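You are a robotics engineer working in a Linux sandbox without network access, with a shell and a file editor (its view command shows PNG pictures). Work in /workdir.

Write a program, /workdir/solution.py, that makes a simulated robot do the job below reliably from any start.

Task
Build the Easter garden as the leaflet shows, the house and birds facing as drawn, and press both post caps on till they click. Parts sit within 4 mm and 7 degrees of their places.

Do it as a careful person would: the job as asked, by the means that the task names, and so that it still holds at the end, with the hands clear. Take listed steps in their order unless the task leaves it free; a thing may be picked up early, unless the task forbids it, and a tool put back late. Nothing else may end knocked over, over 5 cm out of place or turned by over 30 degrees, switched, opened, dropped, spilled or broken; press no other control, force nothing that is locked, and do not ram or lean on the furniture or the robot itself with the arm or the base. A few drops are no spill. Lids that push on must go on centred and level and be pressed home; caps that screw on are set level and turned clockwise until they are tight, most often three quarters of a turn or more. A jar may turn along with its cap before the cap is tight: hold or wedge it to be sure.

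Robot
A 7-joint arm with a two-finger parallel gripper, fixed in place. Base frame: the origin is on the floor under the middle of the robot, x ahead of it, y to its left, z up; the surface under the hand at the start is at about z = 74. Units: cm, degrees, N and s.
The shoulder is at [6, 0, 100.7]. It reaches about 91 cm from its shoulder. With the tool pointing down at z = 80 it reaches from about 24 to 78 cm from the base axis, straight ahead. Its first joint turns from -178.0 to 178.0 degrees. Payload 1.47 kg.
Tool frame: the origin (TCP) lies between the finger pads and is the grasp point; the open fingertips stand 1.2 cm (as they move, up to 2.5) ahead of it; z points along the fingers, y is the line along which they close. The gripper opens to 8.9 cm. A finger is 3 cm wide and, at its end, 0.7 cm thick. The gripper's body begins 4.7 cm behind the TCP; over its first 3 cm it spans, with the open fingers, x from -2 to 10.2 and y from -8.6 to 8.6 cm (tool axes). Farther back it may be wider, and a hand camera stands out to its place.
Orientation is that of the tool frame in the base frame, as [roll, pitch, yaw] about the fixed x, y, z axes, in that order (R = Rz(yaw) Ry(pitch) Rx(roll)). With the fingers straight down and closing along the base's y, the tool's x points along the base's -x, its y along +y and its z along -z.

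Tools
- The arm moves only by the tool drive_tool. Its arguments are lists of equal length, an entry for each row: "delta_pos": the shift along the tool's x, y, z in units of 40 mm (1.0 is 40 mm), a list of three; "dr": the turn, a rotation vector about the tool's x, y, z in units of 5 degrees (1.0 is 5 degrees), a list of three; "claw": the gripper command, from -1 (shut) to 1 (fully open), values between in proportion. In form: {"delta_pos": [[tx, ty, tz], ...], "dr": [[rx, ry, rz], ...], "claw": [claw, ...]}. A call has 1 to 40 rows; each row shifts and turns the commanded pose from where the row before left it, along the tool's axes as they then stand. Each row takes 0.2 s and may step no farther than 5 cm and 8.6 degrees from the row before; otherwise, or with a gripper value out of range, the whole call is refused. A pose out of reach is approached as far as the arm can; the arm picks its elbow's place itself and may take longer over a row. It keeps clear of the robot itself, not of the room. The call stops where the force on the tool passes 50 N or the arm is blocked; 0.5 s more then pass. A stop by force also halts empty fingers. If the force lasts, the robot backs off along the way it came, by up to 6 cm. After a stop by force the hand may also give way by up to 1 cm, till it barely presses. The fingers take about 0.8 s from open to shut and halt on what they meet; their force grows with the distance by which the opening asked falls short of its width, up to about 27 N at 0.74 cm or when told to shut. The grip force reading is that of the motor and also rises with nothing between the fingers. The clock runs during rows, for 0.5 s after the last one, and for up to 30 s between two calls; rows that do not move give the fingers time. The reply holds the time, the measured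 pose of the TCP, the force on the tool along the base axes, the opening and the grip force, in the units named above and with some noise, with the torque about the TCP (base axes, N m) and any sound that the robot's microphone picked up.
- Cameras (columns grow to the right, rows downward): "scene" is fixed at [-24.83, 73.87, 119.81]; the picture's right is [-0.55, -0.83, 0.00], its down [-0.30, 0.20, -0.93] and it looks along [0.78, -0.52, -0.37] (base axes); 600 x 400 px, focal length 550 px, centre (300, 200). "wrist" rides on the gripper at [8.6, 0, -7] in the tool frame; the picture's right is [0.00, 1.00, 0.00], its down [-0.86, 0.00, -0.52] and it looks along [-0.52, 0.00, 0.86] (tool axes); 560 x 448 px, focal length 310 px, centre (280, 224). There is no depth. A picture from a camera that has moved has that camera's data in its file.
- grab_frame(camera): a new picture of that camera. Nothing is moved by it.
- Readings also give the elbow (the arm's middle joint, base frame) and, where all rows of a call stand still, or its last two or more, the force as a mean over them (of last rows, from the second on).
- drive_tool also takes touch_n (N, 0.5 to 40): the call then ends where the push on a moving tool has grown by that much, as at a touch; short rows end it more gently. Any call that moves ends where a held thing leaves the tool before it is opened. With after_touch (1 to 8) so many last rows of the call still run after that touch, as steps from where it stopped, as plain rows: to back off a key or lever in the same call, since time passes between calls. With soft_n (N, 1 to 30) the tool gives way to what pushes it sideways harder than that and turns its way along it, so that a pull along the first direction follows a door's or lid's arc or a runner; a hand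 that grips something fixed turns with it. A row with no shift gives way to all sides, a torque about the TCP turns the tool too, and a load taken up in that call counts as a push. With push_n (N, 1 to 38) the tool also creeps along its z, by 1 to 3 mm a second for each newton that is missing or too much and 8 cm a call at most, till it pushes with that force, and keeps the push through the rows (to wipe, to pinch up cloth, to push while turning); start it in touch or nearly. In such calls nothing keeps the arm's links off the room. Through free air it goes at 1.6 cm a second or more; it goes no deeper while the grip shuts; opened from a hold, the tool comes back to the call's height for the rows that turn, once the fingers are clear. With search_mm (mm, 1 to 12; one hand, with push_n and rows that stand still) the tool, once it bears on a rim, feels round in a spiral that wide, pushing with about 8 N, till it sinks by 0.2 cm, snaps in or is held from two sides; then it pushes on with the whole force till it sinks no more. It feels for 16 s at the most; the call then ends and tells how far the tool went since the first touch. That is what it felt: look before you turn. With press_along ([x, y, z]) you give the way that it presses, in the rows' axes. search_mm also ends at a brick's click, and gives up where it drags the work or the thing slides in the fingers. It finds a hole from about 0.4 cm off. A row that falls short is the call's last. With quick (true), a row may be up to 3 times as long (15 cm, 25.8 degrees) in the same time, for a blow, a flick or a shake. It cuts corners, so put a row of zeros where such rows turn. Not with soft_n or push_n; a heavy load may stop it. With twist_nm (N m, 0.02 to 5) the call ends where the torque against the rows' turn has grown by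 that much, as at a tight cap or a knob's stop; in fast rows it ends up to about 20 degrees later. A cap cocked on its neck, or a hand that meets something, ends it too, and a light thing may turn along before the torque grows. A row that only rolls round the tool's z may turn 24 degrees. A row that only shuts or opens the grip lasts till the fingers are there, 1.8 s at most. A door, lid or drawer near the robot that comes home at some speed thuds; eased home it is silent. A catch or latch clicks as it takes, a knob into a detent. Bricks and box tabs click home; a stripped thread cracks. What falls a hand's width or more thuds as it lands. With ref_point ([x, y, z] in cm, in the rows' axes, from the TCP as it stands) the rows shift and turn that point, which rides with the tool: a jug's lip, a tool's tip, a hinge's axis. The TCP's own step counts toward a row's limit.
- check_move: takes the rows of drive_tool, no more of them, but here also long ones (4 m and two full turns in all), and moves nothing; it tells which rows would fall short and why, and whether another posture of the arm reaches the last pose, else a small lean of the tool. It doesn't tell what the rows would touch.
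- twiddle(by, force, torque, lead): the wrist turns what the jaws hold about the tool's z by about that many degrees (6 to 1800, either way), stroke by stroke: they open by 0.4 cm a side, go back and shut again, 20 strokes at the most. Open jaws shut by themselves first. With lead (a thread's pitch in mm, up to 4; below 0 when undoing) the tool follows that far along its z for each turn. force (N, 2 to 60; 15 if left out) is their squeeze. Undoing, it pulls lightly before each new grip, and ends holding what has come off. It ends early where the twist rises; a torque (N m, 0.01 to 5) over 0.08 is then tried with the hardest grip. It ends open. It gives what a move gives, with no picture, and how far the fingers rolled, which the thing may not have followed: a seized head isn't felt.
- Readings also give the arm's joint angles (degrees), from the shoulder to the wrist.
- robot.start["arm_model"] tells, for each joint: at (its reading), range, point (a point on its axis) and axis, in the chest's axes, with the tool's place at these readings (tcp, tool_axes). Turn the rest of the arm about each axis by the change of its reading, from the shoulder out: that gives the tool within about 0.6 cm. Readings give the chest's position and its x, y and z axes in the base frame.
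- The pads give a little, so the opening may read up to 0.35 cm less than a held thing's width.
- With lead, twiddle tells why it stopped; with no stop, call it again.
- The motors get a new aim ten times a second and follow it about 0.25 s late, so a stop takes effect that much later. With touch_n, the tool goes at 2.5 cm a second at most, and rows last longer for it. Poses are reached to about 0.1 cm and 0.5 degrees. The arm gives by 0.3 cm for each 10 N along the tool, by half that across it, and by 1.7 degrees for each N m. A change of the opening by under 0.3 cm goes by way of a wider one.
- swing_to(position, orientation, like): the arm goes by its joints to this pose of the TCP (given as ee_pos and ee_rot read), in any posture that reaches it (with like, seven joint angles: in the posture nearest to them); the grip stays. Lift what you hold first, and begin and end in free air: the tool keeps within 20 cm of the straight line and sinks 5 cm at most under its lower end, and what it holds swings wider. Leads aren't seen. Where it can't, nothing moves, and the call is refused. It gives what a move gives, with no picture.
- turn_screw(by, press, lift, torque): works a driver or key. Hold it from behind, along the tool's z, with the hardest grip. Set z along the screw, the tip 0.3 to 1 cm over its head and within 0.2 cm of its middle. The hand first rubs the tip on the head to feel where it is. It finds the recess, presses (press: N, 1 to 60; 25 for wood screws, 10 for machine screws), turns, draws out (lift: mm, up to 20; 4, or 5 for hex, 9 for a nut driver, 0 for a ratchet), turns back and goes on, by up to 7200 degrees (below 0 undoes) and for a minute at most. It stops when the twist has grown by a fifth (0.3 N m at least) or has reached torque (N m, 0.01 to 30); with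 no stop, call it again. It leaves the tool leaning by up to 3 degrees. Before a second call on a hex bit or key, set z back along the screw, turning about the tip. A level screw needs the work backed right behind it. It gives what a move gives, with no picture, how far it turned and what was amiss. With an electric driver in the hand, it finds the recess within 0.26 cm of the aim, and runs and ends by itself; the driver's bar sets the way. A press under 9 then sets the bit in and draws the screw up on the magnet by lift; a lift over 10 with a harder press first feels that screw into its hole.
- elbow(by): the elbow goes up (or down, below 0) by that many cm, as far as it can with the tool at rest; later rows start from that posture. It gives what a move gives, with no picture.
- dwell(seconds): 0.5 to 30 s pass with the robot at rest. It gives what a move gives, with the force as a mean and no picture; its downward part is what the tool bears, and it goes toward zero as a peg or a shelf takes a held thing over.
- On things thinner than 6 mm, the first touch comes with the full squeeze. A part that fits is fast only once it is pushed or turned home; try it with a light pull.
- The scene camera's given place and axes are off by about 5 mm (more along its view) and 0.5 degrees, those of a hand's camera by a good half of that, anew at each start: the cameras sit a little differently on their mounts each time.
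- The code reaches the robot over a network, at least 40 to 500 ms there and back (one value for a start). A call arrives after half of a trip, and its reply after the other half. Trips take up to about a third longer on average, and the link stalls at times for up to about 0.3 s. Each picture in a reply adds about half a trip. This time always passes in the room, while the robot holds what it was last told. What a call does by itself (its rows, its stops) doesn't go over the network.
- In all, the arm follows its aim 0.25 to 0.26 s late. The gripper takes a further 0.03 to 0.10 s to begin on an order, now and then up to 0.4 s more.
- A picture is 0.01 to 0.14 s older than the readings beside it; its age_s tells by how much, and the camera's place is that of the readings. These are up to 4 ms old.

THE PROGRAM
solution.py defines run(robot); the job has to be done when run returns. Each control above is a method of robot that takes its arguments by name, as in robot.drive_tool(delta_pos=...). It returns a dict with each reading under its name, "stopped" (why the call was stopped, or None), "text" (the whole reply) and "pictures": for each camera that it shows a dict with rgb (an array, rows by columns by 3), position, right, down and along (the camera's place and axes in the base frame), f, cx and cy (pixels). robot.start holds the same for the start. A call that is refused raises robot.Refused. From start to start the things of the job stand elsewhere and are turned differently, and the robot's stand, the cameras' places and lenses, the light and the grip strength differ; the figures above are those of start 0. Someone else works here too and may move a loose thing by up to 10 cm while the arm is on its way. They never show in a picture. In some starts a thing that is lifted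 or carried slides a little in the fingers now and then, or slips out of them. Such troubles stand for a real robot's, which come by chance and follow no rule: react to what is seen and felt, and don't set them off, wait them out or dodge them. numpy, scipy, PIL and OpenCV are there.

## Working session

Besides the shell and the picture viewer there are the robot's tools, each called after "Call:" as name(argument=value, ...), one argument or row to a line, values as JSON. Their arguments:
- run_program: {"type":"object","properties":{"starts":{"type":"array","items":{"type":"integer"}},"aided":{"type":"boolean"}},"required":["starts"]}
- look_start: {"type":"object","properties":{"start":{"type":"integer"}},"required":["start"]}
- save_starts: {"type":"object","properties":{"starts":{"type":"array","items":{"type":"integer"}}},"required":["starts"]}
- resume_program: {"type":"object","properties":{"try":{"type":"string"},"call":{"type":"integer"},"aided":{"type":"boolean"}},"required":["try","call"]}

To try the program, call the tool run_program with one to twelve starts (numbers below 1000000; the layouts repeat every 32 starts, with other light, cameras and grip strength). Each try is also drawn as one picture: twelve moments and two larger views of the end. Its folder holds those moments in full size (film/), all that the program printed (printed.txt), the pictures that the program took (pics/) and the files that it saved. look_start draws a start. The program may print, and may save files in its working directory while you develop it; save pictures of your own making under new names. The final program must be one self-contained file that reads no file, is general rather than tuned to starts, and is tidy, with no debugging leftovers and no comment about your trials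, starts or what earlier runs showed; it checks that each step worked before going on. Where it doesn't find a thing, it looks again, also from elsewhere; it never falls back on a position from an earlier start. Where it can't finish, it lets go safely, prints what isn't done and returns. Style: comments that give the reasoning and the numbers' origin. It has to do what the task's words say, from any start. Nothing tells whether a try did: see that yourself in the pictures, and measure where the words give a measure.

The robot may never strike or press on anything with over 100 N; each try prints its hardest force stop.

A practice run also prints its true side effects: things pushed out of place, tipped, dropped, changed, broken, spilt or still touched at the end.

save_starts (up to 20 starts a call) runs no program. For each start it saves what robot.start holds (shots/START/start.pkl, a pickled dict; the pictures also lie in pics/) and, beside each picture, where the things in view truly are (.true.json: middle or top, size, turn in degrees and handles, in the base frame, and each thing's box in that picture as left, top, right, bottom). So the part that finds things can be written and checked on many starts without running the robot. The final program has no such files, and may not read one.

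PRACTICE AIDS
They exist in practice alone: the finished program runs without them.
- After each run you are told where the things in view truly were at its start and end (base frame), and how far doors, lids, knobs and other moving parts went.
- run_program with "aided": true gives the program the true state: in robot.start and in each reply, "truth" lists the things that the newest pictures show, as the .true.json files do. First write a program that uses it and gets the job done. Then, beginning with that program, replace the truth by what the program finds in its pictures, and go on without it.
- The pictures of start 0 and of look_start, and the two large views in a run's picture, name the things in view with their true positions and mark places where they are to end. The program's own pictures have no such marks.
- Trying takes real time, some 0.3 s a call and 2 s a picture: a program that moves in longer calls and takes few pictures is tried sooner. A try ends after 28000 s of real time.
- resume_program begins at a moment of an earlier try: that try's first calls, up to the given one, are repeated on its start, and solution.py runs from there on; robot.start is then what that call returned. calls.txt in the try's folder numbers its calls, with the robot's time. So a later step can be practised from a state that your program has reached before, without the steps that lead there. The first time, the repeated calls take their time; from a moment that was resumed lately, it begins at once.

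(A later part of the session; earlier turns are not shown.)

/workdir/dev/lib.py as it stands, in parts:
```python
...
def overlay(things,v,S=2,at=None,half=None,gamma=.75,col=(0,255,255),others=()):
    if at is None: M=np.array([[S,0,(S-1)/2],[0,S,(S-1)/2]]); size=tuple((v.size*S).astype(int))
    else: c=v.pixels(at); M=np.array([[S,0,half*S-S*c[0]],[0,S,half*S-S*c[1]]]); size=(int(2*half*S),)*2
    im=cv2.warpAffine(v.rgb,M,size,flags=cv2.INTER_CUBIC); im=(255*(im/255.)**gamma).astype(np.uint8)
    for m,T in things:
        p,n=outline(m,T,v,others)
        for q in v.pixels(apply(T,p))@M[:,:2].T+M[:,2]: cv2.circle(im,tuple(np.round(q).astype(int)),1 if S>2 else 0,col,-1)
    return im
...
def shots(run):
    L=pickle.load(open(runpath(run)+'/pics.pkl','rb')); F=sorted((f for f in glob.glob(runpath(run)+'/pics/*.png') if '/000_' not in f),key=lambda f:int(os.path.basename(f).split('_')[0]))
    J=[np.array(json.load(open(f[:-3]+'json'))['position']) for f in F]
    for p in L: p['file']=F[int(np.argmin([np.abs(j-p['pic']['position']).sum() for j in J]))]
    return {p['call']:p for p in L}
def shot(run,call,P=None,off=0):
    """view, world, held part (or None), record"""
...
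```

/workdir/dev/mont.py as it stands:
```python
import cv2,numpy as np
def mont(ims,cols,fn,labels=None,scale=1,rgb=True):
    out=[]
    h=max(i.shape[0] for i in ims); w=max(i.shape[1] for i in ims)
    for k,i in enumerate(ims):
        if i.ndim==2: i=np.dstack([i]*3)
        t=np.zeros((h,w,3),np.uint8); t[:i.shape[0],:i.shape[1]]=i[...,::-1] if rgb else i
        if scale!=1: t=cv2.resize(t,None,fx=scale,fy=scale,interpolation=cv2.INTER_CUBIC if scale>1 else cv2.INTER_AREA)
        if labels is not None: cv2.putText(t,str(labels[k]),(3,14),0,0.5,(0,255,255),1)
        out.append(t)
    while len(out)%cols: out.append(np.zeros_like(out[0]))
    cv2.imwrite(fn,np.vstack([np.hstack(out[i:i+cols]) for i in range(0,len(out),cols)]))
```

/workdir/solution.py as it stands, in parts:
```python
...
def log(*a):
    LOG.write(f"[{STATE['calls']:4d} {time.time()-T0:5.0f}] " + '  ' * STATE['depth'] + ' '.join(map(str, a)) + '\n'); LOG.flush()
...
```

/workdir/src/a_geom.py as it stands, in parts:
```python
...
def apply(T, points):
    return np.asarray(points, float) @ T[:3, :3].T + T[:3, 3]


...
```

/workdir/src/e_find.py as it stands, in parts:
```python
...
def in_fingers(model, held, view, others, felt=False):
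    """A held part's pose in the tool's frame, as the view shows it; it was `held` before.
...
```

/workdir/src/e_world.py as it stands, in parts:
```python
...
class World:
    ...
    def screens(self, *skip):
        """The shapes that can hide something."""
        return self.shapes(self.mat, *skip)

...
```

```bash
cd /workdir; sed -i 's/cost (\\S+) w (\\S+)/cost (\\S+) (?:risk \\S+ )?w (\\S+)/' dev/sumlog.py; python3 dev/sumlog.py 18s4 18s0 | sed -E 's/ track -> (plate|holders) True \[[^]]*\] -?0\.[0-9]+//g' | cut -c1-260; cat /tmp/mc_a.txt | cut -c1-200
```

```text
## 18s4

24/55s 0 post#0 [plate c0.0 w1.60 l0/0]rr...
53/116s 1 post#0 [plate c0.0 w1.60 l0/0]rr..
81/172s 2 picket#0 [plate c0.0 w0.50 l0/0]rr.....
115/241s 3 picket#0 [plate c0.0 w0.50 l0/0]rr.
139/299s 4 picket#0 [plate c0.0 w0.50 l0/0]rr..
166/364s 5 picket#0 [plate c0.0 w0.50 l0/0]rr..
193/422s 6 picket#0 [plate c0.0 w0.50 l0/0]rr......
226/507s 7 picket#0 [plate c0.0 w0.50 l0/0]rr.
251/581s 8 rail#0 [plate c1.1 w1.70 l0/0]rr.
274/652s 9 cap#0 [plate c2.0 w2.02 l0/0] !!last_look it isn't where it was
284/679s 9 cap#1 [plate c2.3 w2.02 l0/0]rr...
323/792s 10 cap#0 [plate c2.4 w2.02 l0/4]rr.
353/878s 11 house#0 [plate c0.0 w4.00 l0/0] R(-0.18,-0.03,-0.02;-1,s-0)r.
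390/968s 12 roof#0 [plate c0.3 w4.80 l0/0]rr.
424/1039s 13 red tulip#0 [R mat c1.6 w2.74 l28/28]
452/1157s 13 red tulip#1 [plate c4.2 w2.15 l50/33]rr..
483/1229s 14 pink tulip#0 [plate c12.5 w2.15 l20/62]rr.
515/1320s 15 purple tulip#0 [mat c14.2 w0.60 l0/2]r
545/1387s 15 purple tulip#1 [plate c4.2 w2.15 l50/33]rr..
575/1442s 16 hen#0 [plate c0.3 w2.60 l0/0]rr...
623/1523s 17 chick#0 [plate c5.7 w2.90 l10/10] R(-0.06,-0.11,-0.04;-1,s8) R(0.03,-0.02,-0.01;1,s10).........r.........r.........r......... !!insert it didn't go in recover holding R(-0.08,0.05,0.00;-2,s-9) replan now
743/1809s 17 chick#1 [plate c2.1 w2.90 l20/20]rr.
784/1884s 18 chick#0 [plate c7.6 w2.90 l10/10]rr.........r. hs:True
851/2034s 19 egg#0 [plate c1.5 w2.60 l20/20] R(-0.15,-0.07,0.01;-1,s2)r.........r... inspect all
end 2178s
## 18s0

24/59s 0 post#0 [plate c0.0 w1.60 l0/0]rr.
48/111s 1 post#0 [plate c0.0 w1.60 l0/0]rr..
78/169s 2 picket#0 [plate c0.0 w0.50 l0/0]rr.
103/212s 3 picket#0 [plate c0.0 w0.50 l0/0]rr.
127/265s 4 picket#0 [plate c0.0 w0.50 l0/0]rr.
151/326s 5 picket#0 [plate c0.0 w0.50 l0/0]rr......
191/427s 6 picket#0 [plate c0.0 w0.50 l0/0] R(0.05,0.02,0.26;0,s0) R(-0.28,0.02,-0.03;-3,s-0). hs:True. hs:True. hs:True. hs:Falser..
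243/606s 7 picket#0 [plate c0.0 w0.50 l0/0]rr...
272/701s 8 rail#0 [plate c1.1 w1.70 l0/0]rr.
295/768s 9 cap#0 [plate c2.3 w2.02 l0/0]rr.
324/852s 10 cap#0 [plate c1.6 w2.02 l0/0]rr.
353/938s 11 house#0 [plate c0.0 w4.00 l0/0] R(-0.54,0.04,0.14;-7,s-0) replan nowr. hs:True. hs:True. hs:True. hs:True..... hs:Truer. hs:True. hs:True. hs:True. hs:True. hs:True... hs:True.r. hs:True. hs:True... hs:True.... hs:Truer. hs:True. hs:True. hs:True. 
608/1677s 11 house#1 [plate c0.0 w4.00 l0/0]rr.
644/1741s 12 roof#0 [plate c8.8 w6.20 l0/9]rr..
674/1819s 13 red tulip#0 [plate c7.9 w2.15 l30/53]rr.
702/1869s 14 pink tulip#0 [none] [R mat c2.9 w2.71 l23/23]
731/1916s 14 pink tulip#1 [plate c4.6 w2.15 l60/23] refrr.
762/1972s 15 purple tulip#0 [mat c13.2 w2.15 l40/46]r
788/2040s 15 purple tulip#1 [plate c3.7 w2.15 l60/23]rr..
820/2102s 16 hen#0 [plate c0.3 w2.60 l0/0]rr.
862/2165s 17 chick#0 [none] [R mat c1.0 w5.37 l18/18]
885/2208s 17 chick#1 [holders c29.3 w2.90 l62/41]rr.
916/2266s 17 chick#2 [plate c1.7 w2.90 l20/20]rr.
947/2321s 18 chick#0 [plate c1.7 w2.90 l20/20]rr.
983/2372s 19 egg#0 [mat c11.9 w2.60 l10/11]r
1013/2448s 19 egg#1 [plate c6.4 w2.60 l60/26] R(-0.18,0.03,-0.02;-2,s3)r......... inspect all
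end 2549s
4 ok   start4 18 chick [17.31 22.32  1.29] tilt 80 yaw 50 ['R0', '5', '1'] 16s 
5 ok   start2 16 hen [ 1.93 17.37  3.22] tilt 98 yaw -68 ['R3', '4', '0'] 10s 
6 ok   start6 10 cap [-18.47  -2.33   1.  ] tilt 89 yaw 150 ['5'] 42s 
7 ok   start6 12 roof [-2.96 11.81  3.4 ] tilt 0 yaw -95 ['3'] 2s 
8 ok   start4 6 picket [ 5.07 17.24  2.25] tilt 90 yaw -140 ['R4', '3'] 40s 
9 ok   start6 17 chick [19.37 16.47  1.45] tilt 102 yaw -55 ['4', 'R0', '6', '1'] 28s 
10 ok   start7 19 egg [11.53 -4.06  1.31] tilt 93 yaw -168 ['8', '1'] 31s 
11 ok   start11 2 picket [-10.71  17.66   2.26] tilt 90 yaw -22 ['R3', '4'] 7s 
12 ok   start10 5 picket [ 0.18 23.74  0.25] tilt 90 yaw -92 ['R8', '4', '0'] 16s 
13 FAIL start7 17 chick [ 2.08 13.42  3.48] tilt 107 yaw -175 ['R1', '0', '0', '0', '0', '0'] 35s 
14 ok   start12 16 hen [26.88  9.27  1.24] tilt 98 yaw 61 ['R0', '6', '0'] 16s 
15 ok   start6 13 red tulip [ 8.49 11.47  2.78] tilt 83 yaw -25 ['3'] 1s 
16 ok   start8 11 house [19.55  8.97  2.88] tilt 89 yaw 1 ['2', '0'] 14s 
17 ok   start4 16 hen [36.68 11.08  1.23] tilt 98 yaw -103 ['R0', '5', '0'] 15s 
18 ok   start7 7 picket [ 0.72 18.28  2.26] tilt 90 yaw 74 ['R9', '4', '0'] 23s The picket: the hand can't get at it. 
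19 ok   start6 7 picket [-23.36  21.5    2.2 ] tilt 90 yaw 19 ['5', '0'] 16s 
20 FAIL start7 5 picket [-9.02 24.02  0.25] tilt 90 yaw 93 [] 4s The picket: the hand can't get at it. The picket: the hand can't get at it. 
21 ok   start4 15 purple tulip [11.49  6.38  2.01] tilt 62 yaw -145 ['2'] 1s 
22 ok   start7 7 picket [-23.39  17.33   0.24] tilt 90 yaw -71 ['R8', '4', '0'] 18s 
23 ok   start2 8 rail [-5.83 -1.46  1.08] tilt 3 yaw 4 ['1'] 1s 
24 ok   start5 6 picket [-13.37  16.54   2.27] tilt 90 yaw -42 ['R3', '3', '0'] 27s 
25 ok   start8 3 picket [-22.82   8.28   0.94] tilt 90 yaw 90 ['R1', '3'] 10s 
26 ok   start7 9 cap [-15.15   7.3    1.  ] tilt 89 yaw 54 ['R0', '2'] 5s 
27 ok   start2 4 picket [-30.94  15.21   2.19] tilt 90 yaw -31 ['6'] 1s 
28 ok   start2 17 chick [-0.21 10.54  3.27] tilt 84 yaw -45 ['R0', '6', '1'] 16s 
29 ok   start6 1 post [-7.54 13.61  2.79] tilt 90 yaw -2 ['8'] 16s 
30 ok   start11 4 picket [-21.64  16.4    0.25] tilt 90 yaw -91 ['R6', '4', '0'] 11s 
31 ok   start8 18 chick [37.83 27.6   0.66] tilt 91 yaw 130 ['R0', '3', '1'] 17s 
32 ok   start7 3 picket [-15.32  20.61   0.25] tilt 90 yaw 4 ['R8', '4', '0'] 11s 
33 ok   start7 8 rail [ 1.17 13.05  2.41] tilt 0 yaw 4 ['4'] 1s 
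34 ok   start1 0 post [-14.89  27.43   0.16] tilt 90 yaw 112 ['R6', '6'] 3s 
35 ok   start11 6 picket [-9.99 25.54  0.9 ] tilt 90 yaw 151 ['R7', '2'] 3s 
36 ok   start5 3 picket [-16.55  16.71   0.9 ] tilt 90 yaw 161 ['5', '0'] 9s 
37 ok   start12 14 pink tulip [15.83  9.12  2.01] tilt 61 yaw -87 ['2'] 1s 
38 ok   start2 9 cap [-20.39   9.13   0.99] tilt 89 yaw 13 ['R0', '2'] 47s 
39 ok   start9 10 cap [-1.58  6.27  1.  ] tilt 0 yaw -93 ['5'] 2s 
40 ok   start4 0 post [-9.04 21.97  3.08] tilt 89 yaw -116 ['R0', '11', 'R0', '8'] 33s 
41 ok   start2 19 egg [16.23 13.15  1.3 ] tilt 93 yaw 94 ['2', '8', '1'] 70s 
42 ok   start1 15 purple tulip [11.6   6.04  3.89] tilt 106 yaw 73 ['1', '3'] 22s 
43 ok   start8 13 red tulip [19.93  2.76  0.77] tilt 83 yaw 30 ['R0', '1'] 47s 
44 ok   start2 2 picket [-18.    18.87   0.24] tilt 90 yaw -59 ['R10', '4'] 11s The picket: the hand can't get at it. 
45 ok   start6 11 house [10.31  7.78  4.42] tilt 90 yaw -93 ['1', '0'] 13s 
46 ok   start8 18 chick [32.4  28.39  0.87] tilt 107 yaw 35 ['2', '4', '1'] 21s 
47 ok   start1 14 pink tulip [18.3  10.69  0.78] tilt 83 yaw -146 ['6', '3'] 22s 
48 FAIL start11 7 picket [-10.55  24.4    0.25] tilt 90 yaw -88 [] 4s The picket: the hand can't get at it. The picket: the hand can't get at it. 
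49 ok   start5 17 chick [25.5   4.86  2.55] tilt 94 yaw 163 ['R0', '4', '1'] 17s 
50 ok   start7 15 purple tulip [21.17 16.8   0.77] tilt 83 yaw -115 ['5', '3'] 25s 
51 ok   start5 18 chick [13.1  -0.23  1.28] tilt 84 yaw -119 ['R0', '6', '2'] 19s 
52 ok   start9 12 roof [3.48 5.15 2.34] tilt 28 yaw 1 ['1'] 1s 
53 ok   start7 0 post [-10.54  17.14   2.78] tilt 90 yaw 155 ['1', '6'] 20s 
54 ok   start4 4 picket [-22.03  23.07   0.9 ] tilt 90 yaw 81 ['R8', '5', '0'] 18s The picket: the hand can't get at it. 
55 ok   start9 16 hen [-0.25 17.31  3.22] tilt 99 yaw -126 ['R5', '5', '0'] 11s 
56 ok   start5 14 pink tulip [19.95 16.63  0.77] tilt 83 yaw 44 ['1', '3'] 23s 
57 ok   start1 13 red tulip [18.34 23.06  0.76] tilt 82 yaw -25 ['R1', '1'] 8s 
58 ok   start8 6 picket [ 0.13 14.07  2.26] tilt 90 yaw -44 ['R3', '3'] 35s 
59 ok   start7 11 house [-0.3  16.25  4.01] tilt 90 yaw 1 ['0', '2'] 21s 
60 ok   start12 6 picket [-19.86  18.92   1.27] tilt 76 yaw -157 ['R1', '1', '0'] 40s 
61 ok   start6 7 picket [ 1.47 17.21  2.27] tilt 90 yaw 132 ['R5', '4', '0'] 39s 
62 ok   start6 12 roof [ 2.81 10.99  3.4 ] tilt 0 yaw 165 ['0'] 1s 
63 ok   start7 11 house [-12.32  11.49   4.03] tilt 90 yaw 117 ['0', '2'] 19s 
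64 ok   start8 18 chick [15.73 17.7   1.27] tilt 92 yaw 14 ['R1', '14', '1'] 17s 
65 ok   start12 0 post [-10.4   12.72   2.79] tilt 90 yaw 24 ['6'] 11s 
66 ok   start6 18 chick [6.24 1.92 1.3 ] tilt 80 yaw -109 ['8', '2'] 8s 
67 ok   start7 8 rail [0.57 1.36 0.88] tilt 2 yaw 15 ['0'] 1s 
68 ok   start7 9 cap [-10.94  18.37   3.01] tilt 90 yaw 39 ['R0', '2'] 6s 
69 ok   start1 11 house [11.4  16.48  5.05] tilt 144 yaw 174 ['1', '0', '1'] 41s 
70 ok   start10 7 picket [-0.04 24.02  0.25] tilt 90 yaw 91 ['R8', '4', '0'] 25s 
71 FAIL start9 5 picket [-10.28  21.95   2.76] tilt 90 yaw 180 ['R3', 'R0', 'R0', 'R0', 'R0', 'R0'] 24s 
72 ok   start9 16 hen [30.99 17.29  1.23] tilt 99 yaw -107 ['R0', '5', '6', '0'] 14s 
73 ok   start4 9 cap [-16.05   8.55   1.  ] tilt 89 yaw 114 ['4'] 31s 
74 ok   start12 17 chick [17.78 12.51  1.27] tilt 92 yaw -6 ['R0', '9', '2'] 12s 
75 FAIL start2 4 picket [-26.68  18.04   0.24] tilt 90 yaw 102 [] 4s The picket: the hand can't get at it. The picket: the hand can't get at it. 
76 ok   start4 9 cap [-16.67  17.16   1.  ] tilt 89 yaw -61 ['6'] 32s 
77 ok   start1 15 purple tulip [17.03 14.58  0.77] tilt 83 yaw -23 ['R0', '2'] 24s 
78 FAIL start4 8 rail [ 3.25 17.73  2.41] tilt 0 yaw -7 ['1egg'] 31s The rail: the hand can't get at it. The rail: the hand can't get at it. 
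79 ok   start11 18 chick [15.98 -6.    1.24] tilt 95 yaw -108 ['7', '2'] 8s 
80 ok   start6 14 pink tulip [29.55 -3.82  0.77] tilt 83 yaw 71 ['3'] 1s 
81 ok   start1 8 rail [-1.89  1.27  1.21] tilt 0 yaw -3 ['0'] 1s 
82 ok   start4 19 egg [15.91 14.12  1.3 ] tilt 93 yaw 159 ['R0', '5', '1'] 38s 
83 ok   start4 6 picket [-24.65  21.24   1.55] tilt 90 yaw 117 ['R0', '8', '0'] 34s 
84 ok   start2 14 pink tulip [ 5.56 14.14  2.76] tilt 83 yaw -27 ['4'] 1s 
85 ok   start4 0 post [-16.51  10.19   0.77] tilt 90 yaw -31 ['R2', '5'] 11s 
86 ok   start9 12 roof [15.32  1.22  1.1 ] tilt 143 yaw 134 ['1', '2'] 6s 
87 ok   start10 11 house [-4.91 14.13  4.41] tilt 90 yaw 97 ['0', '6'] 15s 
88 ok   start8 4 picket [-14.47  18.3    2.26] tilt 90 yaw 59 ['R3', '4', '0'] 19s 
89 ok   start7 11 house [-1.72 14.99  4.03] tilt 90 yaw 109 ['1', '2'] 15s 
90 ok   start2 7 picket [-5.72 24.07  0.89] tilt 90 yaw 103 ['R3', '5'] 3s 
91 ok   start4 5 picket [ 1.41 15.46  2.25] tilt 90 yaw 165 ['R3', '4', '0'] 28s 
92 ok   start6 12 roof [34.72  1.18  1.1 ] tilt 143 yaw -28 ['1', '3'] 8s 
93 ok   start9 19 egg [23.01 19.05  1.42] tilt 105 yaw 174 ['R0', '7', '1'] 58s 
94 ok   start2 19 egg [16.43 13.    1.3 ] tilt 94 yaw 62 ['7', '4', '1'] 60s 
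95 ok   start6 10 cap [13.16 23.68  1.08] tilt 141 yaw 102 ['R1', '2', '5'] 73s 
96 ok   start4 14 pink tulip [21.02 15.16  1.63] tilt 102 yaw 12 ['4', '3'] 21s 
97 ok   start11 13 red tulip [23.9  15.17  1.63] tilt 102 yaw 51 ['R0', '1', '3'] 87s 
98 ok   start4 18 chick [ 5.28 13.65  3.48] tilt 107 yaw -0 ['R0', '13', '1'] 12s 
99 ok   start9 10 cap [-4.45 10.56  2.99] tilt 89 yaw 59 ['1', '6'] 54s 
100 ok   start7 16 hen [16.36 22.78  1.27] tilt 112 yaw 119 ['6', '4', '8', '0'] 23s 
101 ok   start4 18 chick [22.14 21.31  2.72] tilt 103 yaw -135 ['0', '4', 'R0', '3', '1'] 31s 
102 ok   start6 3 picket [-9.62 16.95  2.27] tilt 90 yaw 13 ['R3', '3', '0'] 14s 
103 ok   start4 1 post [-24.88   3.82   0.77] tilt 90 yaw 154 ['R2', '5'] 5s 
104 ok   start4 16 hen [11.74 12.4   3.23] tilt 99 yaw -99 ['8', 'R0', '6'] 21s 
105 ok   start10 19 egg [24.84 29.56  0.7 ] tilt 88 yaw -115 ['0', '5'] 32s 
106 ok   start8 19 egg [11.91 -5.22  1.3 ] tilt 93 yaw -89 ['6', '1'] 31s 
107 ok   start11 12 roof [13.1  12.72  3.39] tilt 0 yaw -104 ['0'] 1s 
108 ok   start7 19 egg [10.49 -5.39  1.31] tilt 93 yaw 63 ['6', '1'] 30s 
109 ok   start8 6 picket [-6.38 19.06  2.94] tilt 90 yaw 19 ['R1', '13', 'R1', '3', '0'] 49s 
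110 ok   start6 12 roof [7.32 9.71 3.4 ] tilt 0 yaw -63 ['0'] 1s 
111 ok   start7 3 picket [-20.15  12.62   1.54] tilt 90 yaw 21 ['R3', '3', '0'] 20s 
112 ok   start12 2 picket [-11.9   17.09   2.27] tilt 90 yaw 40 ['R3', '6', '0'] 14s 
113 ok   start1 15 purple tulip [11.21 -7.19  0.41] tilt 88 yaw 60 ['R0', '2'] 46s 
114 ok   start12 14 pink tulip [30.53  0.98  0.77] tilt 83 yaw -42 ['R1', '3'] 21s 
115 ok   start10 14 pink tulip [10.68 14.9   2.79] tilt 83 yaw 112 ['3'] 1s 
116 ok   start2 3 picket [-1.24 18.61  2.24] tilt 90 yaw 113 ['R3', '4', '0'] 18s 
117 ok   start11 17 chick [29.44 16.46  1.64] tilt 64 yaw -15 ['R0', '6', '2'] 23s 
118 ok   start5 18 chick [10.64  9.78  3.51] tilt 107 yaw -131 ['8', '2'] 6s 
119 ok   start6 19 egg [10.93  4.2   1.3 ] tilt 93 yaw 130 ['8', '1'] 33s 
```

View /workdir/runs/018_start0/film.png

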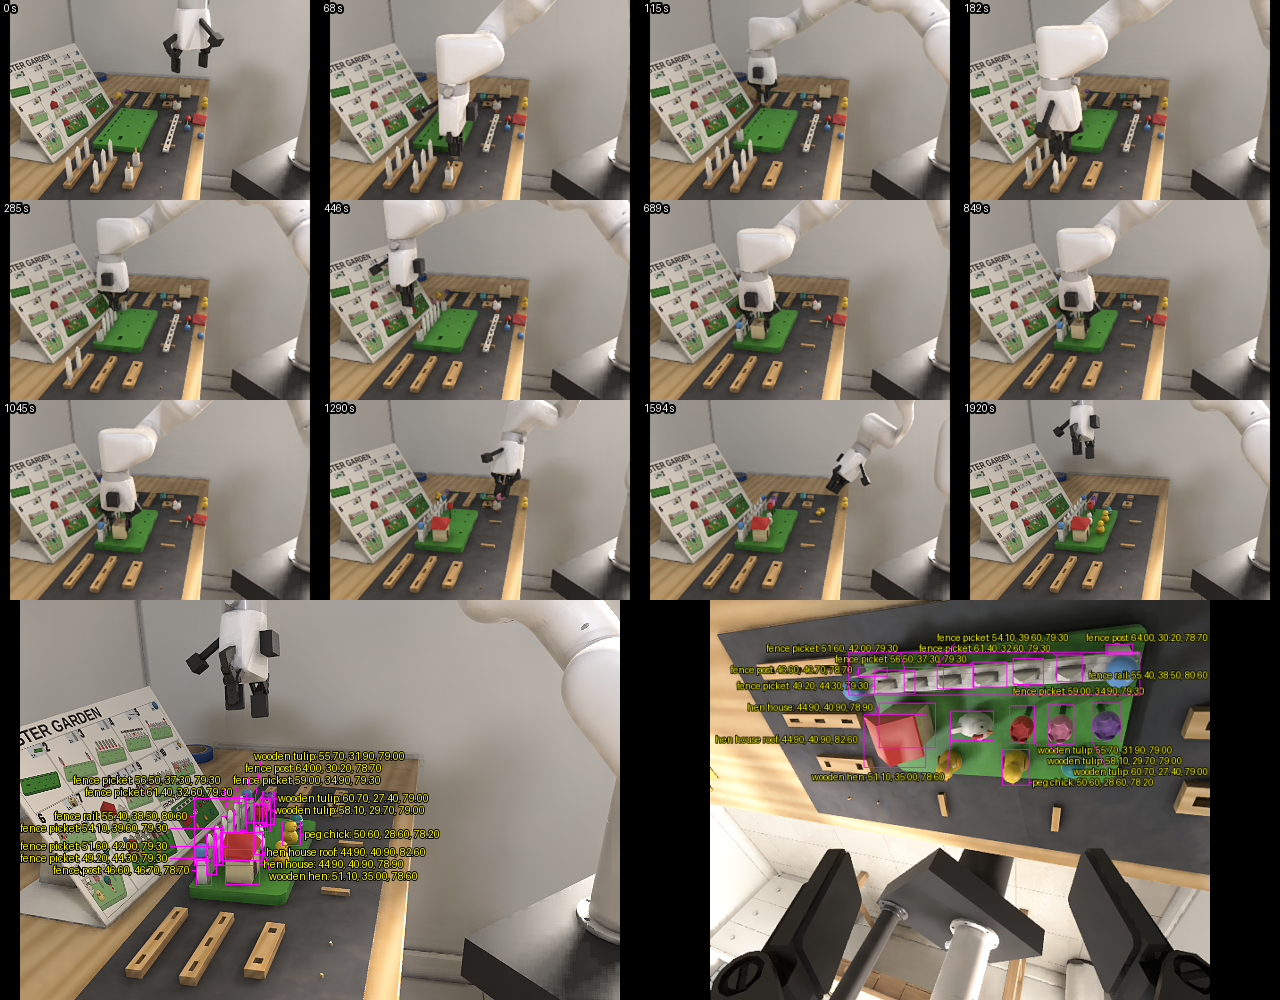

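```bash
cd /workdir; awk '/==== 11 house move 0/,/==== 11 house move 1/' runs/018_start0/log.txt | cut -c1-150 | sed -n '1,34p'; echo; awk '/==== 11 house move 0/,/==== 11 house move 1/' runs/018_start0/log.txt | grep -E "regard|track" | cut -c1-150; awk '/==== 6 picket move 0/,/==== 7/' runs/018_start0/log.txt | grep -v ' \. ' | cut -c1-150
```

```text
[ 353   938] work_on ==== 11 house move 0
[ 365   959]   identify -> house [34.19 -0.83  3.36] tilt 0 yaw 93 sup 0.93 paint 2.7 area 100.8 merit 556.3
[ 365   961]   plan -> to plate [-9.15 15.2   0.9 ] tilt 0 yaw 0 cost 0.0 risk 0.0 w 4.00 open 4.8 lean 0/0 cam [-0.1  1.  -0. ] [ 1.  0. -0.] tcp [0.
[ 371   973]     last_look -> [ 0. -0.  0.]
[ 375   982]   pick -> gap 4.0 of 4.0 off [-0.09  0.    0.02]
[ 380   993]   regard -> True foot moved [-0.54  0.04  0.14] turn(tool) [-0.2 -6.6  0.2] spin -0.2
[ 380   993]   replan now
[ 383  1002]     regard -> True foot moved [ 0.04 -0.03 -0.  ] turn(tool) [0.1 0.8 0.4] spin -0.4
[ 385  1010]       . 3.5 F [-0.4, 0.0, 0.5] gap 4.0 foot [0.16 0.05 0.84] -0.2 | row 18: TOUCH | 
[ 386  1013]       . 3.5 F [-1.1, 0.7, 0.3] gap 4.0 foot [0.16 0.05 0.84] -0.2 | row 4: TOUCH | 
[ 386  1013]     sink -> aim [-0. -0.] 0.0 hover [ 0.06 -0.02  1.46] end [0.16 0.05 0.84] -0.2 F [-1.1  0.7  0.3]
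[ 387  1017]       . 2.5 F [0.2, 1.8, -0.4] gap 4.0 foot [ 0.06 -0.01  0.83] -0.2 | row 6: TOUCH | 
[ 388  1018]     held_sideways -> True
[ 389  1023]     . 10.0 F [0.0, -0.2, 1.8] gap 4.0 foot [0.11 0.   0.83] 0.2 | row 7: TOUCH | 
[ 392  1032]       . 3.5 F [-0.5, 1.3, 0.4] gap 4.0 foot [ 0.13 -0.02  0.82] -0.2 | row 22: TOUCH | 
[ 393  1035]       . 3.5 F [0.0, 0.1, 0.1] gap 4.0 foot [ 0.12 -0.01  0.82] -0.2 | row 5: TOUCH | 
[ 393  1035]     sink -> aim [-0.03  0.  ] 0.0 hover [ 0.08 -0.02  1.38] end [ 0.12 -0.01  0.82] -0.2 F [0.  0.1 0.1]
[ 394  1039]       . 2.5 F [0.6, 0.8, -0.6] gap 4.0 foot [ 0.14 -0.06  0.82] -0.3 | row 6: TOUCH | 
[ 395  1040]     held_sideways -> True
[ 396  1045]     . 10.0 F [-0.3, -1.1, 1.3] gap 4.0 foot [ 0.1  -0.03  0.82] -0.3 | row 9: TOUCH | 
[ 399  1052]       . 3.5 F [0.7, 0.3, 1.0] gap 4.0 foot [ 0.03 -0.06  0.82] 0.2 | row 15: TOUCH | 
[ 400  1055]       . 3.5 F [0.8, -0.2, 0.3] gap 4.0 foot [ 0.03 -0.06  0.82] 0.2 | row 6: TOUCH | 
[ 400  1055]     sink -> aim [-0.03  0.  ] 0.0 hover [ 0.11 -0.07  1.35] end [ 0.03 -0.06  0.82] 0.2 F [ 0.8 -0.2  0.3]
[ 401  1058]       . 2.5 F [0.5, -0.8, 0.7] gap 4.0 foot [ 0.09 -0.1   0.83] 0.2 | row 6: TOUCH | 
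[ 402  1060]     held_sideways -> True
[ 403  1066]     . 10.0 F [-0.6, -1.5, 0.5] gap 4.0 foot [-0.03 -0.05  0.81] 0.2 | row 8: TOUCH | 
[ 406  1073]       . 3.5 F [-1.0, -0.5, -1.7] gap 4.0 foot [ 0.06 -0.04  0.85] 0.2 | row 18: TOUCH | 
[ 407  1077]       . 3.5 F [0.2, 0.4, 0.7] gap 4.0 foot [ 0.06 -0.05  0.82] 0.2 | row 8: TOUCH | 
[ 408  1080]       . 3.5 F [0.2, 0.2, 0.2] gap 4.0 foot [ 0.05 -0.06  0.82] 0.2 | row 7: TOUCH | 
[ 408  1080]     sink -> aim [-0.03  0.04] 0.0 hover [-0.07 -0.05  1.3 ] end [ 0.05 -0.06  0.82] 0.2 F [0.2 0.2 0.2]
[ 409  1083]       . 2.5 F [0.1, -0.6, 0.6] gap 4.0 foot [ 0.06 -0.15  0.84] 0.1 | row 8: TOUCH | 
[ 410  1084]     held_sideways -> True
[ 411  1088]     . 10.0 F [-1.7, -1.4, 1.1] gap 4.0 foot [ 0.03 -0.11  0.83] 0.1 | row 7: TOUCH | 
[ 414  1093]       . 3.5 F [-0.3, 0.2, -0.2] gap 4.0 foot [-0.02  0.13  1.03] 0.1 | row 11: TOUCH | 

[ 380   993]   regard -> True foot moved [-0.54  0.04  0.14] turn(tool) [-0.2 -6.6  0.2] spin -0.2
[ 383  1002]     regard -> True foot moved [ 0.04 -0.03 -0.  ] turn(tool) [0.1 0.8 0.4] spin -0.4
[ 434  1170]       track -> plate True [-0.06 -0.07] 0.36
[ 434  1170]     regard -> True foot moved [ 0.   -0.01  0.  ] turn(tool) [ 0.1  0.2 -0. ] spin 0.0
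[ 491  1369]       track -> plate True [-0.03 -0.07] 0.30
[ 491  1369]     regard -> True foot moved [ 0.01 -0.    0.  ] turn(tool) [ 0.1  0.3 -0.1] spin 0.1
[ 539  1498]       track -> plate True [-0.08 -0.03] 0.45
[ 539  1498]     regard -> True foot moved [ 0. -0.  0.] turn(tool) [ 0.   0.1 -0.1] spin 0.1
[ 601  1664]     regard -> True foot moved [ 0.1   0.01 -0.05] turn(tool) [-0.1  1.7 -0.2] spin 0.2
[ 191   427] work_on ==== 6 picket move 0
[ 191   428]   plan -> to plate [ 5.03 20.62  0.8 ] tilt 0 yaw -180 cost 0.0 risk 0.0 w 0.50 open 1.3 lean 0/0 cam [-1.  0. -0.] [ 1.  0. -0.] tcp [-0
[ 193   432]     last_look -> [-0.03  0.03  0.  ]
[ 197   439]   pick -> gap 0.46 of 0.5 off [ 0.01  0.   -0.03]
[ 201   449]   regard -> True foot moved [0.05 0.02 0.26] turn(tool) [ 0.1  0.4 -0. ] spin 0.0
[ 204   457]     regard -> True foot moved [-0.28  0.02 -0.03] turn(tool) [-0.1 -2.7  0. ] spin -0.0
[ 207   469]     sink -> aim [0. 0.] -0.0 hover [0.04 0.   1.54] end [0.03 0.05 0.93] 0.0 F [ 0.3 -0.1  1.2]
[ 209   476]     held_sideways -> True
[ 214   497]     sink -> aim [-0.02 -0.01] -0.0 hover [-0.09 -0.03  1.49] end [-0.09  0.    0.93] 0.0 F [0.4 0.2 0.9]
[ 216   504]     held_sideways -> True
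[ 222   527]     sink -> aim [0. 0.] -0.0 hover [-0.03  0.06  1.48] end [-0.06 -0.05  0.91] -0.0 F [ 0.  -1.4  0.4]
[ 224   536]     held_sideways -> True
[ 229   558]     sink -> aim [-0.    0.02] -0.0 hover [ 0.02 -0.05  1.51] end [-0.04 -0.04  0.92] -0.0 F [-0.5 -0.2  0.2]
[ 231   567]     held_sideways -> False
[ 233   570]     regard -> True foot moved [0.06 0.02 0.01] turn(tool) [-0.3  0.5 -0. ] spin 0.0
[ 235   578]     sink -> aim [0. 0.] 0.0 hover [0.03 0.02 1.51] end [-0.08 -0.02  1.2 ] 0.0 F [-0.1 -0.2  0.4]
[ 238   598]     sink -> aim [0.03 0.01] 0.0 hover [0.07 0.07 1.54] end [ 0.1  -0.02  0.01] 0.0 F [-4.6 -0.9  8.6]
[ 243   606]   standing -> picket -0.05 n1 [-0.01  0.02 -0.05] turn 0.3
[ 243   606] work_on ==== 7 picket move 0
```

```bash
cd /workdir/dev; cat > t42.py <<'E'
from lib import *
ims=[];lab=[]
for a in sys.argv[1:]:
    run,c=a.split(':'); P=shots(run); c=int(c); v,W,part,p=shot(run,c,P)
    ks=sorted(k for k in P if k<=c); first=c
    for k in ks[::-1]:
        if P[k]['snap'] and P[k]['snap']['part']==p['snap']['part']: first=k
        else: break
    H0=P[first]['snap']['held']
    H=in_fingers(part.model,p['held'],v,W.screens())
    for h in (None,H0,H):
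        T=p['T']@(H0 if h is None else h); at=apply(p['T']@H0,part.model.middle)
        S=float(os.environ.get('S',2.5)); ims.append(overlay([] if h is None else [(part.model,T)],v,S,at,int(200/S),gamma=.55)); lab.append(a)
mont(ims,3,'../v/a.png',lab)
E
S=2.2 OMP_NUM_THREADS=1 python3 t42.py 18s0:383 18s0:201 18s0:204
```

```text
(no output)
```

View /workdir/v/a.png

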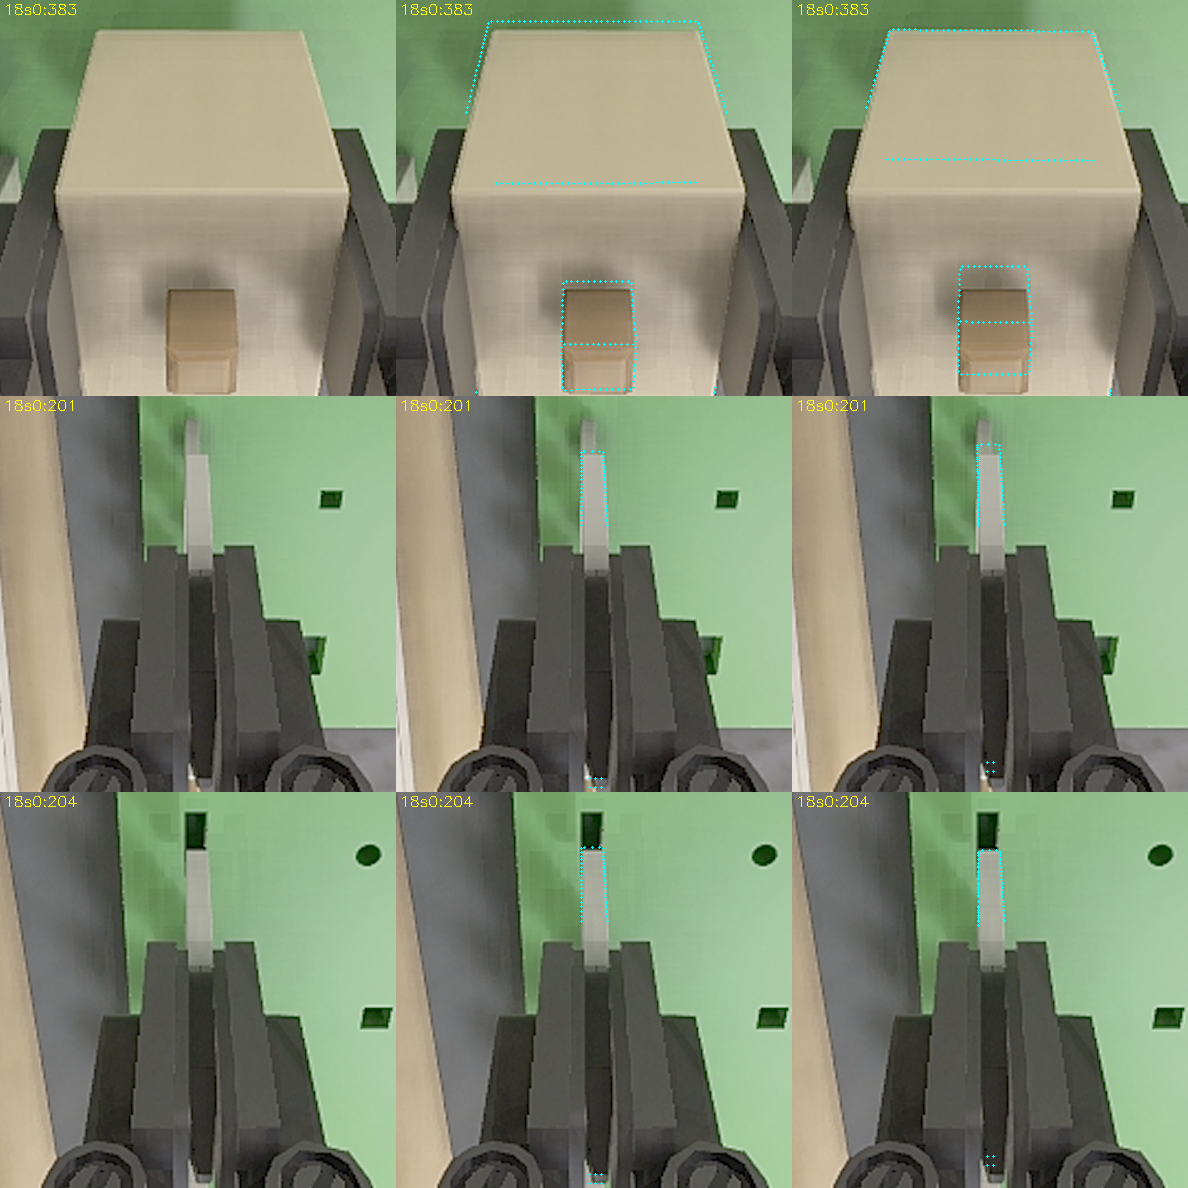

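```bash
cd /workdir; f(){ awk "/==== $2 move $3/,/==== $4/" runs/$1/log.txt | grep -E "regard|sink|plan|pick|ident" | sed -E 's/ hover \[[^]]*\]//; s/ F \[.*//; s/sink -> //; s/  +/ /g' | cut -c1-150 | tr '\n' ';' | sed -E 's/\[ ?[0-9]+ [0-9]+\] aim/a/g' | fold -w 4000; echo; echo; }; f 018_start4 "17 chick" 0 "17 chick move 1" | cut -c1-1500; f 018_start4 "18 chick" 0 19; f 018_start4 "19 egg" 0 zz;  f 018_start0 "19 egg" 1 zz
```

```text
[ 631 1537] identify -> chick [24.55 29.86 2.13] tilt 0 yaw 43 sup 0.90 paint 2.6 area 28.0 merit 147.7;[ 631 1538] plan -> to plate [-4.8 10.08 0.92] tilt 0 yaw -90 cost 5.7 risk 1.2 w 2.90 open 3.8 lean 10/10 cam [ 0.1 -1. -0.2] [-0.8 0.6 -0.2] tcp [-0;[ 638 1548] pick -> gap 2.77 of 2.9 off [ 0.06 -0. -0.01];[ 646 1562] regard -> True foot moved [-0.06 -0.11 -0.04] turn(tool) [-0.2 -1.3 -7.6] spin 7.5;[ 649 1569] regard -> True foot moved [ 0.03 -0.02 -0.01] turn(tool) [-1.6 0.9 -9.5] spin 9.7;a [-0. 0.] -0.0 end [-0.01 -0. 1.13] 0.3;a [-0. 0.] -0.0 end [-0.11 -0.1 1.11] -0.2;a [0.03 0.04] -0.5 end [0.05 0.1 1.11] -0.7;a [ 0.01 -0. ] 0.5 end [-0.08 0.01 1.13] 0.3;a [0.06 0.01] -0.1 end [ 0.09 -0.02 1.04] 0.1;a [ 0.01 -0. ] -0.5 end [ 0.03 -0.07 1.1 ] -0.4;a [0.03 0.04] -0.5 end [0.03 0.05 1.12] -0.4;a [-0.07 -0.03] -1.4 end [-0.14 0.03 1.12] -1.2;a [0.09 0.04] -0.6 end [ 0. -0.02 1.11] -0.8;[ 670 1620] regard -> True foot moved [ 0.04 -0.01 -0. ] turn(tool) [0.7 0.6 2.7] spin -2.8;a [-0. 0.] -0.0 end [-0.03 0.05 1.09] -0.3;a [-0. -0.01] 0.1 end [ 0.06 -0.09 1.01] 0.3;a [-0.02 -0.02] -0.9 end [-0.05 -0.11 1.11] -0.7;a [0.02 0.02] -0.9 end [0.13 0.07 1.11] -1.2;a [-0.02 -0. ] -0.9 end [-0.11 0.04 1.11] -0.8;a [0.02 0.02] -0.9 end [-0.09 -0.05 1.13] -0.7;a [0.05 0.03] 0.3 end [ 0.06 -0.03 1.06] 0.2;a [0.04 0.06] -0.5 end [0.03 0.18 1.12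] -0.6;a [0.05 0.03] 0.3 end [ 0.01 -0.02 1.06] 0.1;[ 693 1686] regard -> True foot moved [ 0.01 -0. -0.01] turn(tool) [0.1 0.3 0.7] spin -0.7

[ 793 1894] identify -> chick [36.27 24.76 2.78] tilt 0 yaw 93 sup 0.90 paint 2.5 area 26.5 merit 137.6;[ 793 1895] plan -> to plate [ 3.34 10.35 0.94] tilt 0 yaw -90 cost 7.6 risk 0.6 w 2.90 open 3.8 lean 10/10 cam [0.7 0.6 0.2] [-0.8 -0.6 0.2] tcp [ 0.;[ 801 1906] pick -> gap 2.7 of 2.9 off [-0.1 0. 0.17];[ 806 1918] regard -> True foot moved [-0.12 -0.12 -0.12] turn(tool) [ 0.2 -1.1 3.4] spin -3.3;[ 809 1924] regard -> True foot moved [0.06 0.05 0. ] turn(tool) [-0.7 0.9 -0.1] spin -0.1;a [-0. 0.] -0.0 end [-0.03 0.07 1.11] 0.1;a [ 0. -0.03] -0.5 end [ 0.06 -0.03 1.03] -0.3;a [-0.01 0. ] -0.5 end [-0.09 -0.01 1.14] -0.3;a [ 0.02 -0. ] -0.8 end [0.06 0.02 1.09] -0.8;a [ 0. -0.03] -0.5 end [0.05 0.05 1.08] -0.8;a [ 0.01 -0.07] 0.3 end [-0.14 -0.07 1.15] 0.3;a [ 0.01 -0.07] 0.3 end [-0.03 -0.1 1.12] 0.3;a [ 0.02 -0.03] 0.9 end [0.04 0. 1.04] 0.9;a [-0.07 0.08] -0.5 end [-0.07 0.07 1.15] -0.5;[ 831 1990] regard -> True foot moved [ 0.01 -0.02 -0.03] turn(tool) [-0.2 -0.2 1.6] spin -1.6;a [-0. 0.] -0.0 end [0.06 0.03 0.82] 0.1;

[ 857 2043] identify -> egg [20.11 8.21 2.28] tilt 0 yaw -132 sup 0.82 paint 0.7 area 21.0 merit 65.5;[ 857 2045] plan -> to plate [ 9.62 10.66 0.93] tilt 0 yaw 90 cost 1.5 risk 0.7 w 2.60 open 3.4 lean 20/20 cam [-0.2 0.9 -0.3] [ 0.8 -0.5 -0.3] tcp [-;[ 864 2058] pick -> gap 2.56 of 2.6 off [ 0.03 -0. -0.07];[ 867 2065] regard -> True foot moved [-0.15 -0.07 0.01] turn(tool) [-0.8 -1.3 -2.1] spin 2.3;[ 870 2074] regard -> True foot moved [-0.02 -0. 0.04] turn(tool) [0.2 0.3 0.7] spin -0.8;a [ 0. -0.] -0.0 end [0.02 0.05 1.05] -0.1;a [-0.04 -0.04] 0.5 end [-0.05 -0.08 1.13] 0.6;a [ 0. -0.] -0.0 end [-0.02 0.09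 1. ] 0.2;a [ 0.01 -0.02] -0.2 end [ 0.08 -0.07 1.14] -0.3;a [ 0. -0.] -0.0 end [0.04 0.06 1.06] -0.3;a [-0.04 -0.04] 0.5 end [0. 0.02 1.1 ] 0.8;a [-0.06 -0.06] -0.3 end [-0.17 -0.15 1.13] -0.2;a [-0.04 -0.04] 0.5 end [ 0.16 -0.01 1.15] 0.4;a [-0.06 -0.06] -0.3 end [-0.15 -0.04 1.14] -0.3;[ 893 2125] regard -> True foot moved [-0.01 0. 0.02] turn(tool) [0.1 0.2 0.2] spin -0.2;a [ 0. -0.] 0.0 end [ 0.09 -0.03 1.1 ] -0.1;a [-0.03 0. ] -0.5 end [-0.05 0.06 1.03] -0.1;a [-0.03 -0.05] 0.9 end [-0.04 0.06 0.05] 0.5;[ 918 2165] standing -> picket 0.02 n4 [-0. 0. 0.02] turn 1.2;[ 918 2165] standing -> picket 0.03 n4 [-0. -0.02 0.03] turn 1.3;[ 918 2166] standing -> picket -0.01 n4 [ 0.02 -0.01 -0.01] turn 1.8;[ 918 2166] standing -> picket -0.02 n4 [-0. -0.02 -0.02] turn 0.9;[ 918 2167] standing -> picket -0.04 n4 [-0.03 -0.01 -0.04] turn 1.2;[ 918 2167] standing -> picket 0.05 n4 [-0.05 -0.04 0.05] turn 0.6;

[1020 2456] identify -> egg [16.18 -0.51 1.2 ] tilt 86 yaw -107 sup 0.98 paint 1.8 area 23.7 merit 113.7;[1020 2456] plan -> to plate [ 9.73 10.53 0.89] tilt 0 yaw 1 cost 6.4 risk 5.5 w 2.60 open 3.4 lean 60/26 cam [-0.5 0.1 0.9] [ 0.7 -0.6 -0.4] tcp [ 0.;[1028 2464] pick -> gap 2.48 of 2.6 off [0.09 0. 0.02];[1032 2471] regard -> True foot moved [-0.18 0.03 -0.02] turn(tool) [-1.5 -1.6 -2.5] spin 2.9;[1035 2475] regard -> True foot moved [-0.03 -0.01 0.03] turn(tool) [0.7 0. 1.2] spin -1.3;a [-0. 0.] -0.0 end [0. 0. 1.05] -0.2;a [-0. 0.] -0.0 end [-0.02 0.04 1.01] 0.2;a [ 0.02 -0.06] 1.4 end [ 0.03 -0.14 1.07] 1.4;a [-0. 0.] -0.0 end [-0.02 0.05 1.01] 0.1;a [ 0.08 -0.02] -0.1 end [ 0.19 -0.08 1.09] 0.1;a [ 0. -0.03] 0.5 end [-0.05 0.05 0.98] 0.1;a [ 0.07 -0.06] 0.9 end [ 0.09 -0.19 1.1 ] 1.0;a [ 0.06 -0.01] 0.7 end [0.09 0. 1.09] 1.0;a [-0.06 -0.03] 0.2 end [-0.04 0.05 -0.04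] -0.0;[1073 2540] standing -> picket 0.01 n4 [ 0.01 -0.02 0.01] turn 0.2;[1073 2540] standing -> picket -0.02 n4 [ 0. -0.02 -0.02] turn 0.4;[1073 2540] standing -> picket -0.02 n4 [-0.01 0.01 -0.02] turn 1.0;[1073 2541] standing -> picket -0.02 n4 [ 0. 0.02 -0.02] turn 1.4;[1073 2541] standing -> picket 0.01 n4 [0.01 0. 0.01] turn 1.0;[1073 2541] standing -> picket 0.01 n4 [-0.02 0.01 0.01] turn 0.4;
```

```bash
cd /workdir/dev; S=3 OMP_NUM_THREADS=1 python3 t42.py 18s4:649 18s4:809 18s0:1035
```

```text
(no output)
```

View /workdir/v/a.png

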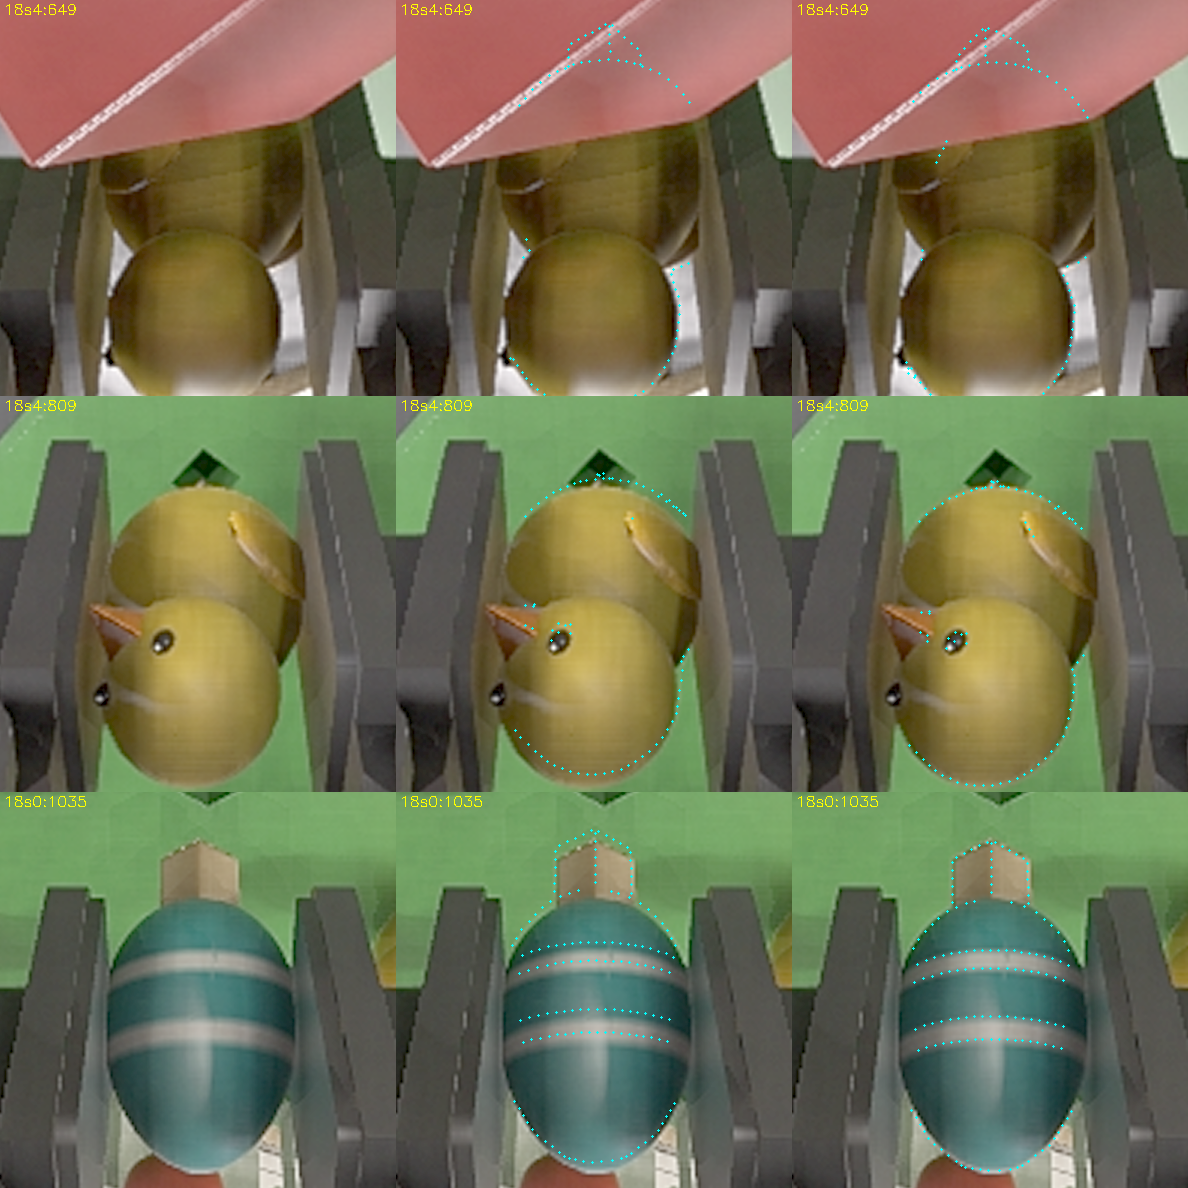

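```bash
cd /workdir; grep -l -E "soft_n" runs/*/solution.py runs/*/*.py dev/*.py 2>/dev/null | head; ls runs/018_start0 | grep -v state; cat > dev/pecks.py <<'E'
import re,glob,sys,collections,numpy as np
st=collections.defaultdict(list)
for f in sorted(sum((glob.glob(f'/workdir/runs/{int(r):03d}_*/log.txt') for r in sys.argv[1:]),[])):
    name=None;n=0
    for l in open(f):
        if 'work_on' in l:
            if n: st[name].append(n)
            name=l.split('==== ')[1].split(' move')[0].split(' ')[-1]; n=0
        elif 'sink ->' in l: n+=1
    if n: st[name].append(n)
for k,v in st.items(): print(k,v)
E
python3 dev/pecks.py 15 16 17 18
```

```text
runs/007_start22/solution.py
runs/007_start22/solution.py
dev/x_base.py
calls.txt
film
film.png
log.txt
pics
pics.pkl
printed.txt
solution.pyTraceback (most recent call last):
  File "/workdir/dev/pecks.py", line 8, in <module>
    name=l.split('==== ')[1].split(' move')[0].split(' ')[-1]; n=0
         ~~~~~~~~~~~~~~~~^^^
IndexError: list index out of range
```

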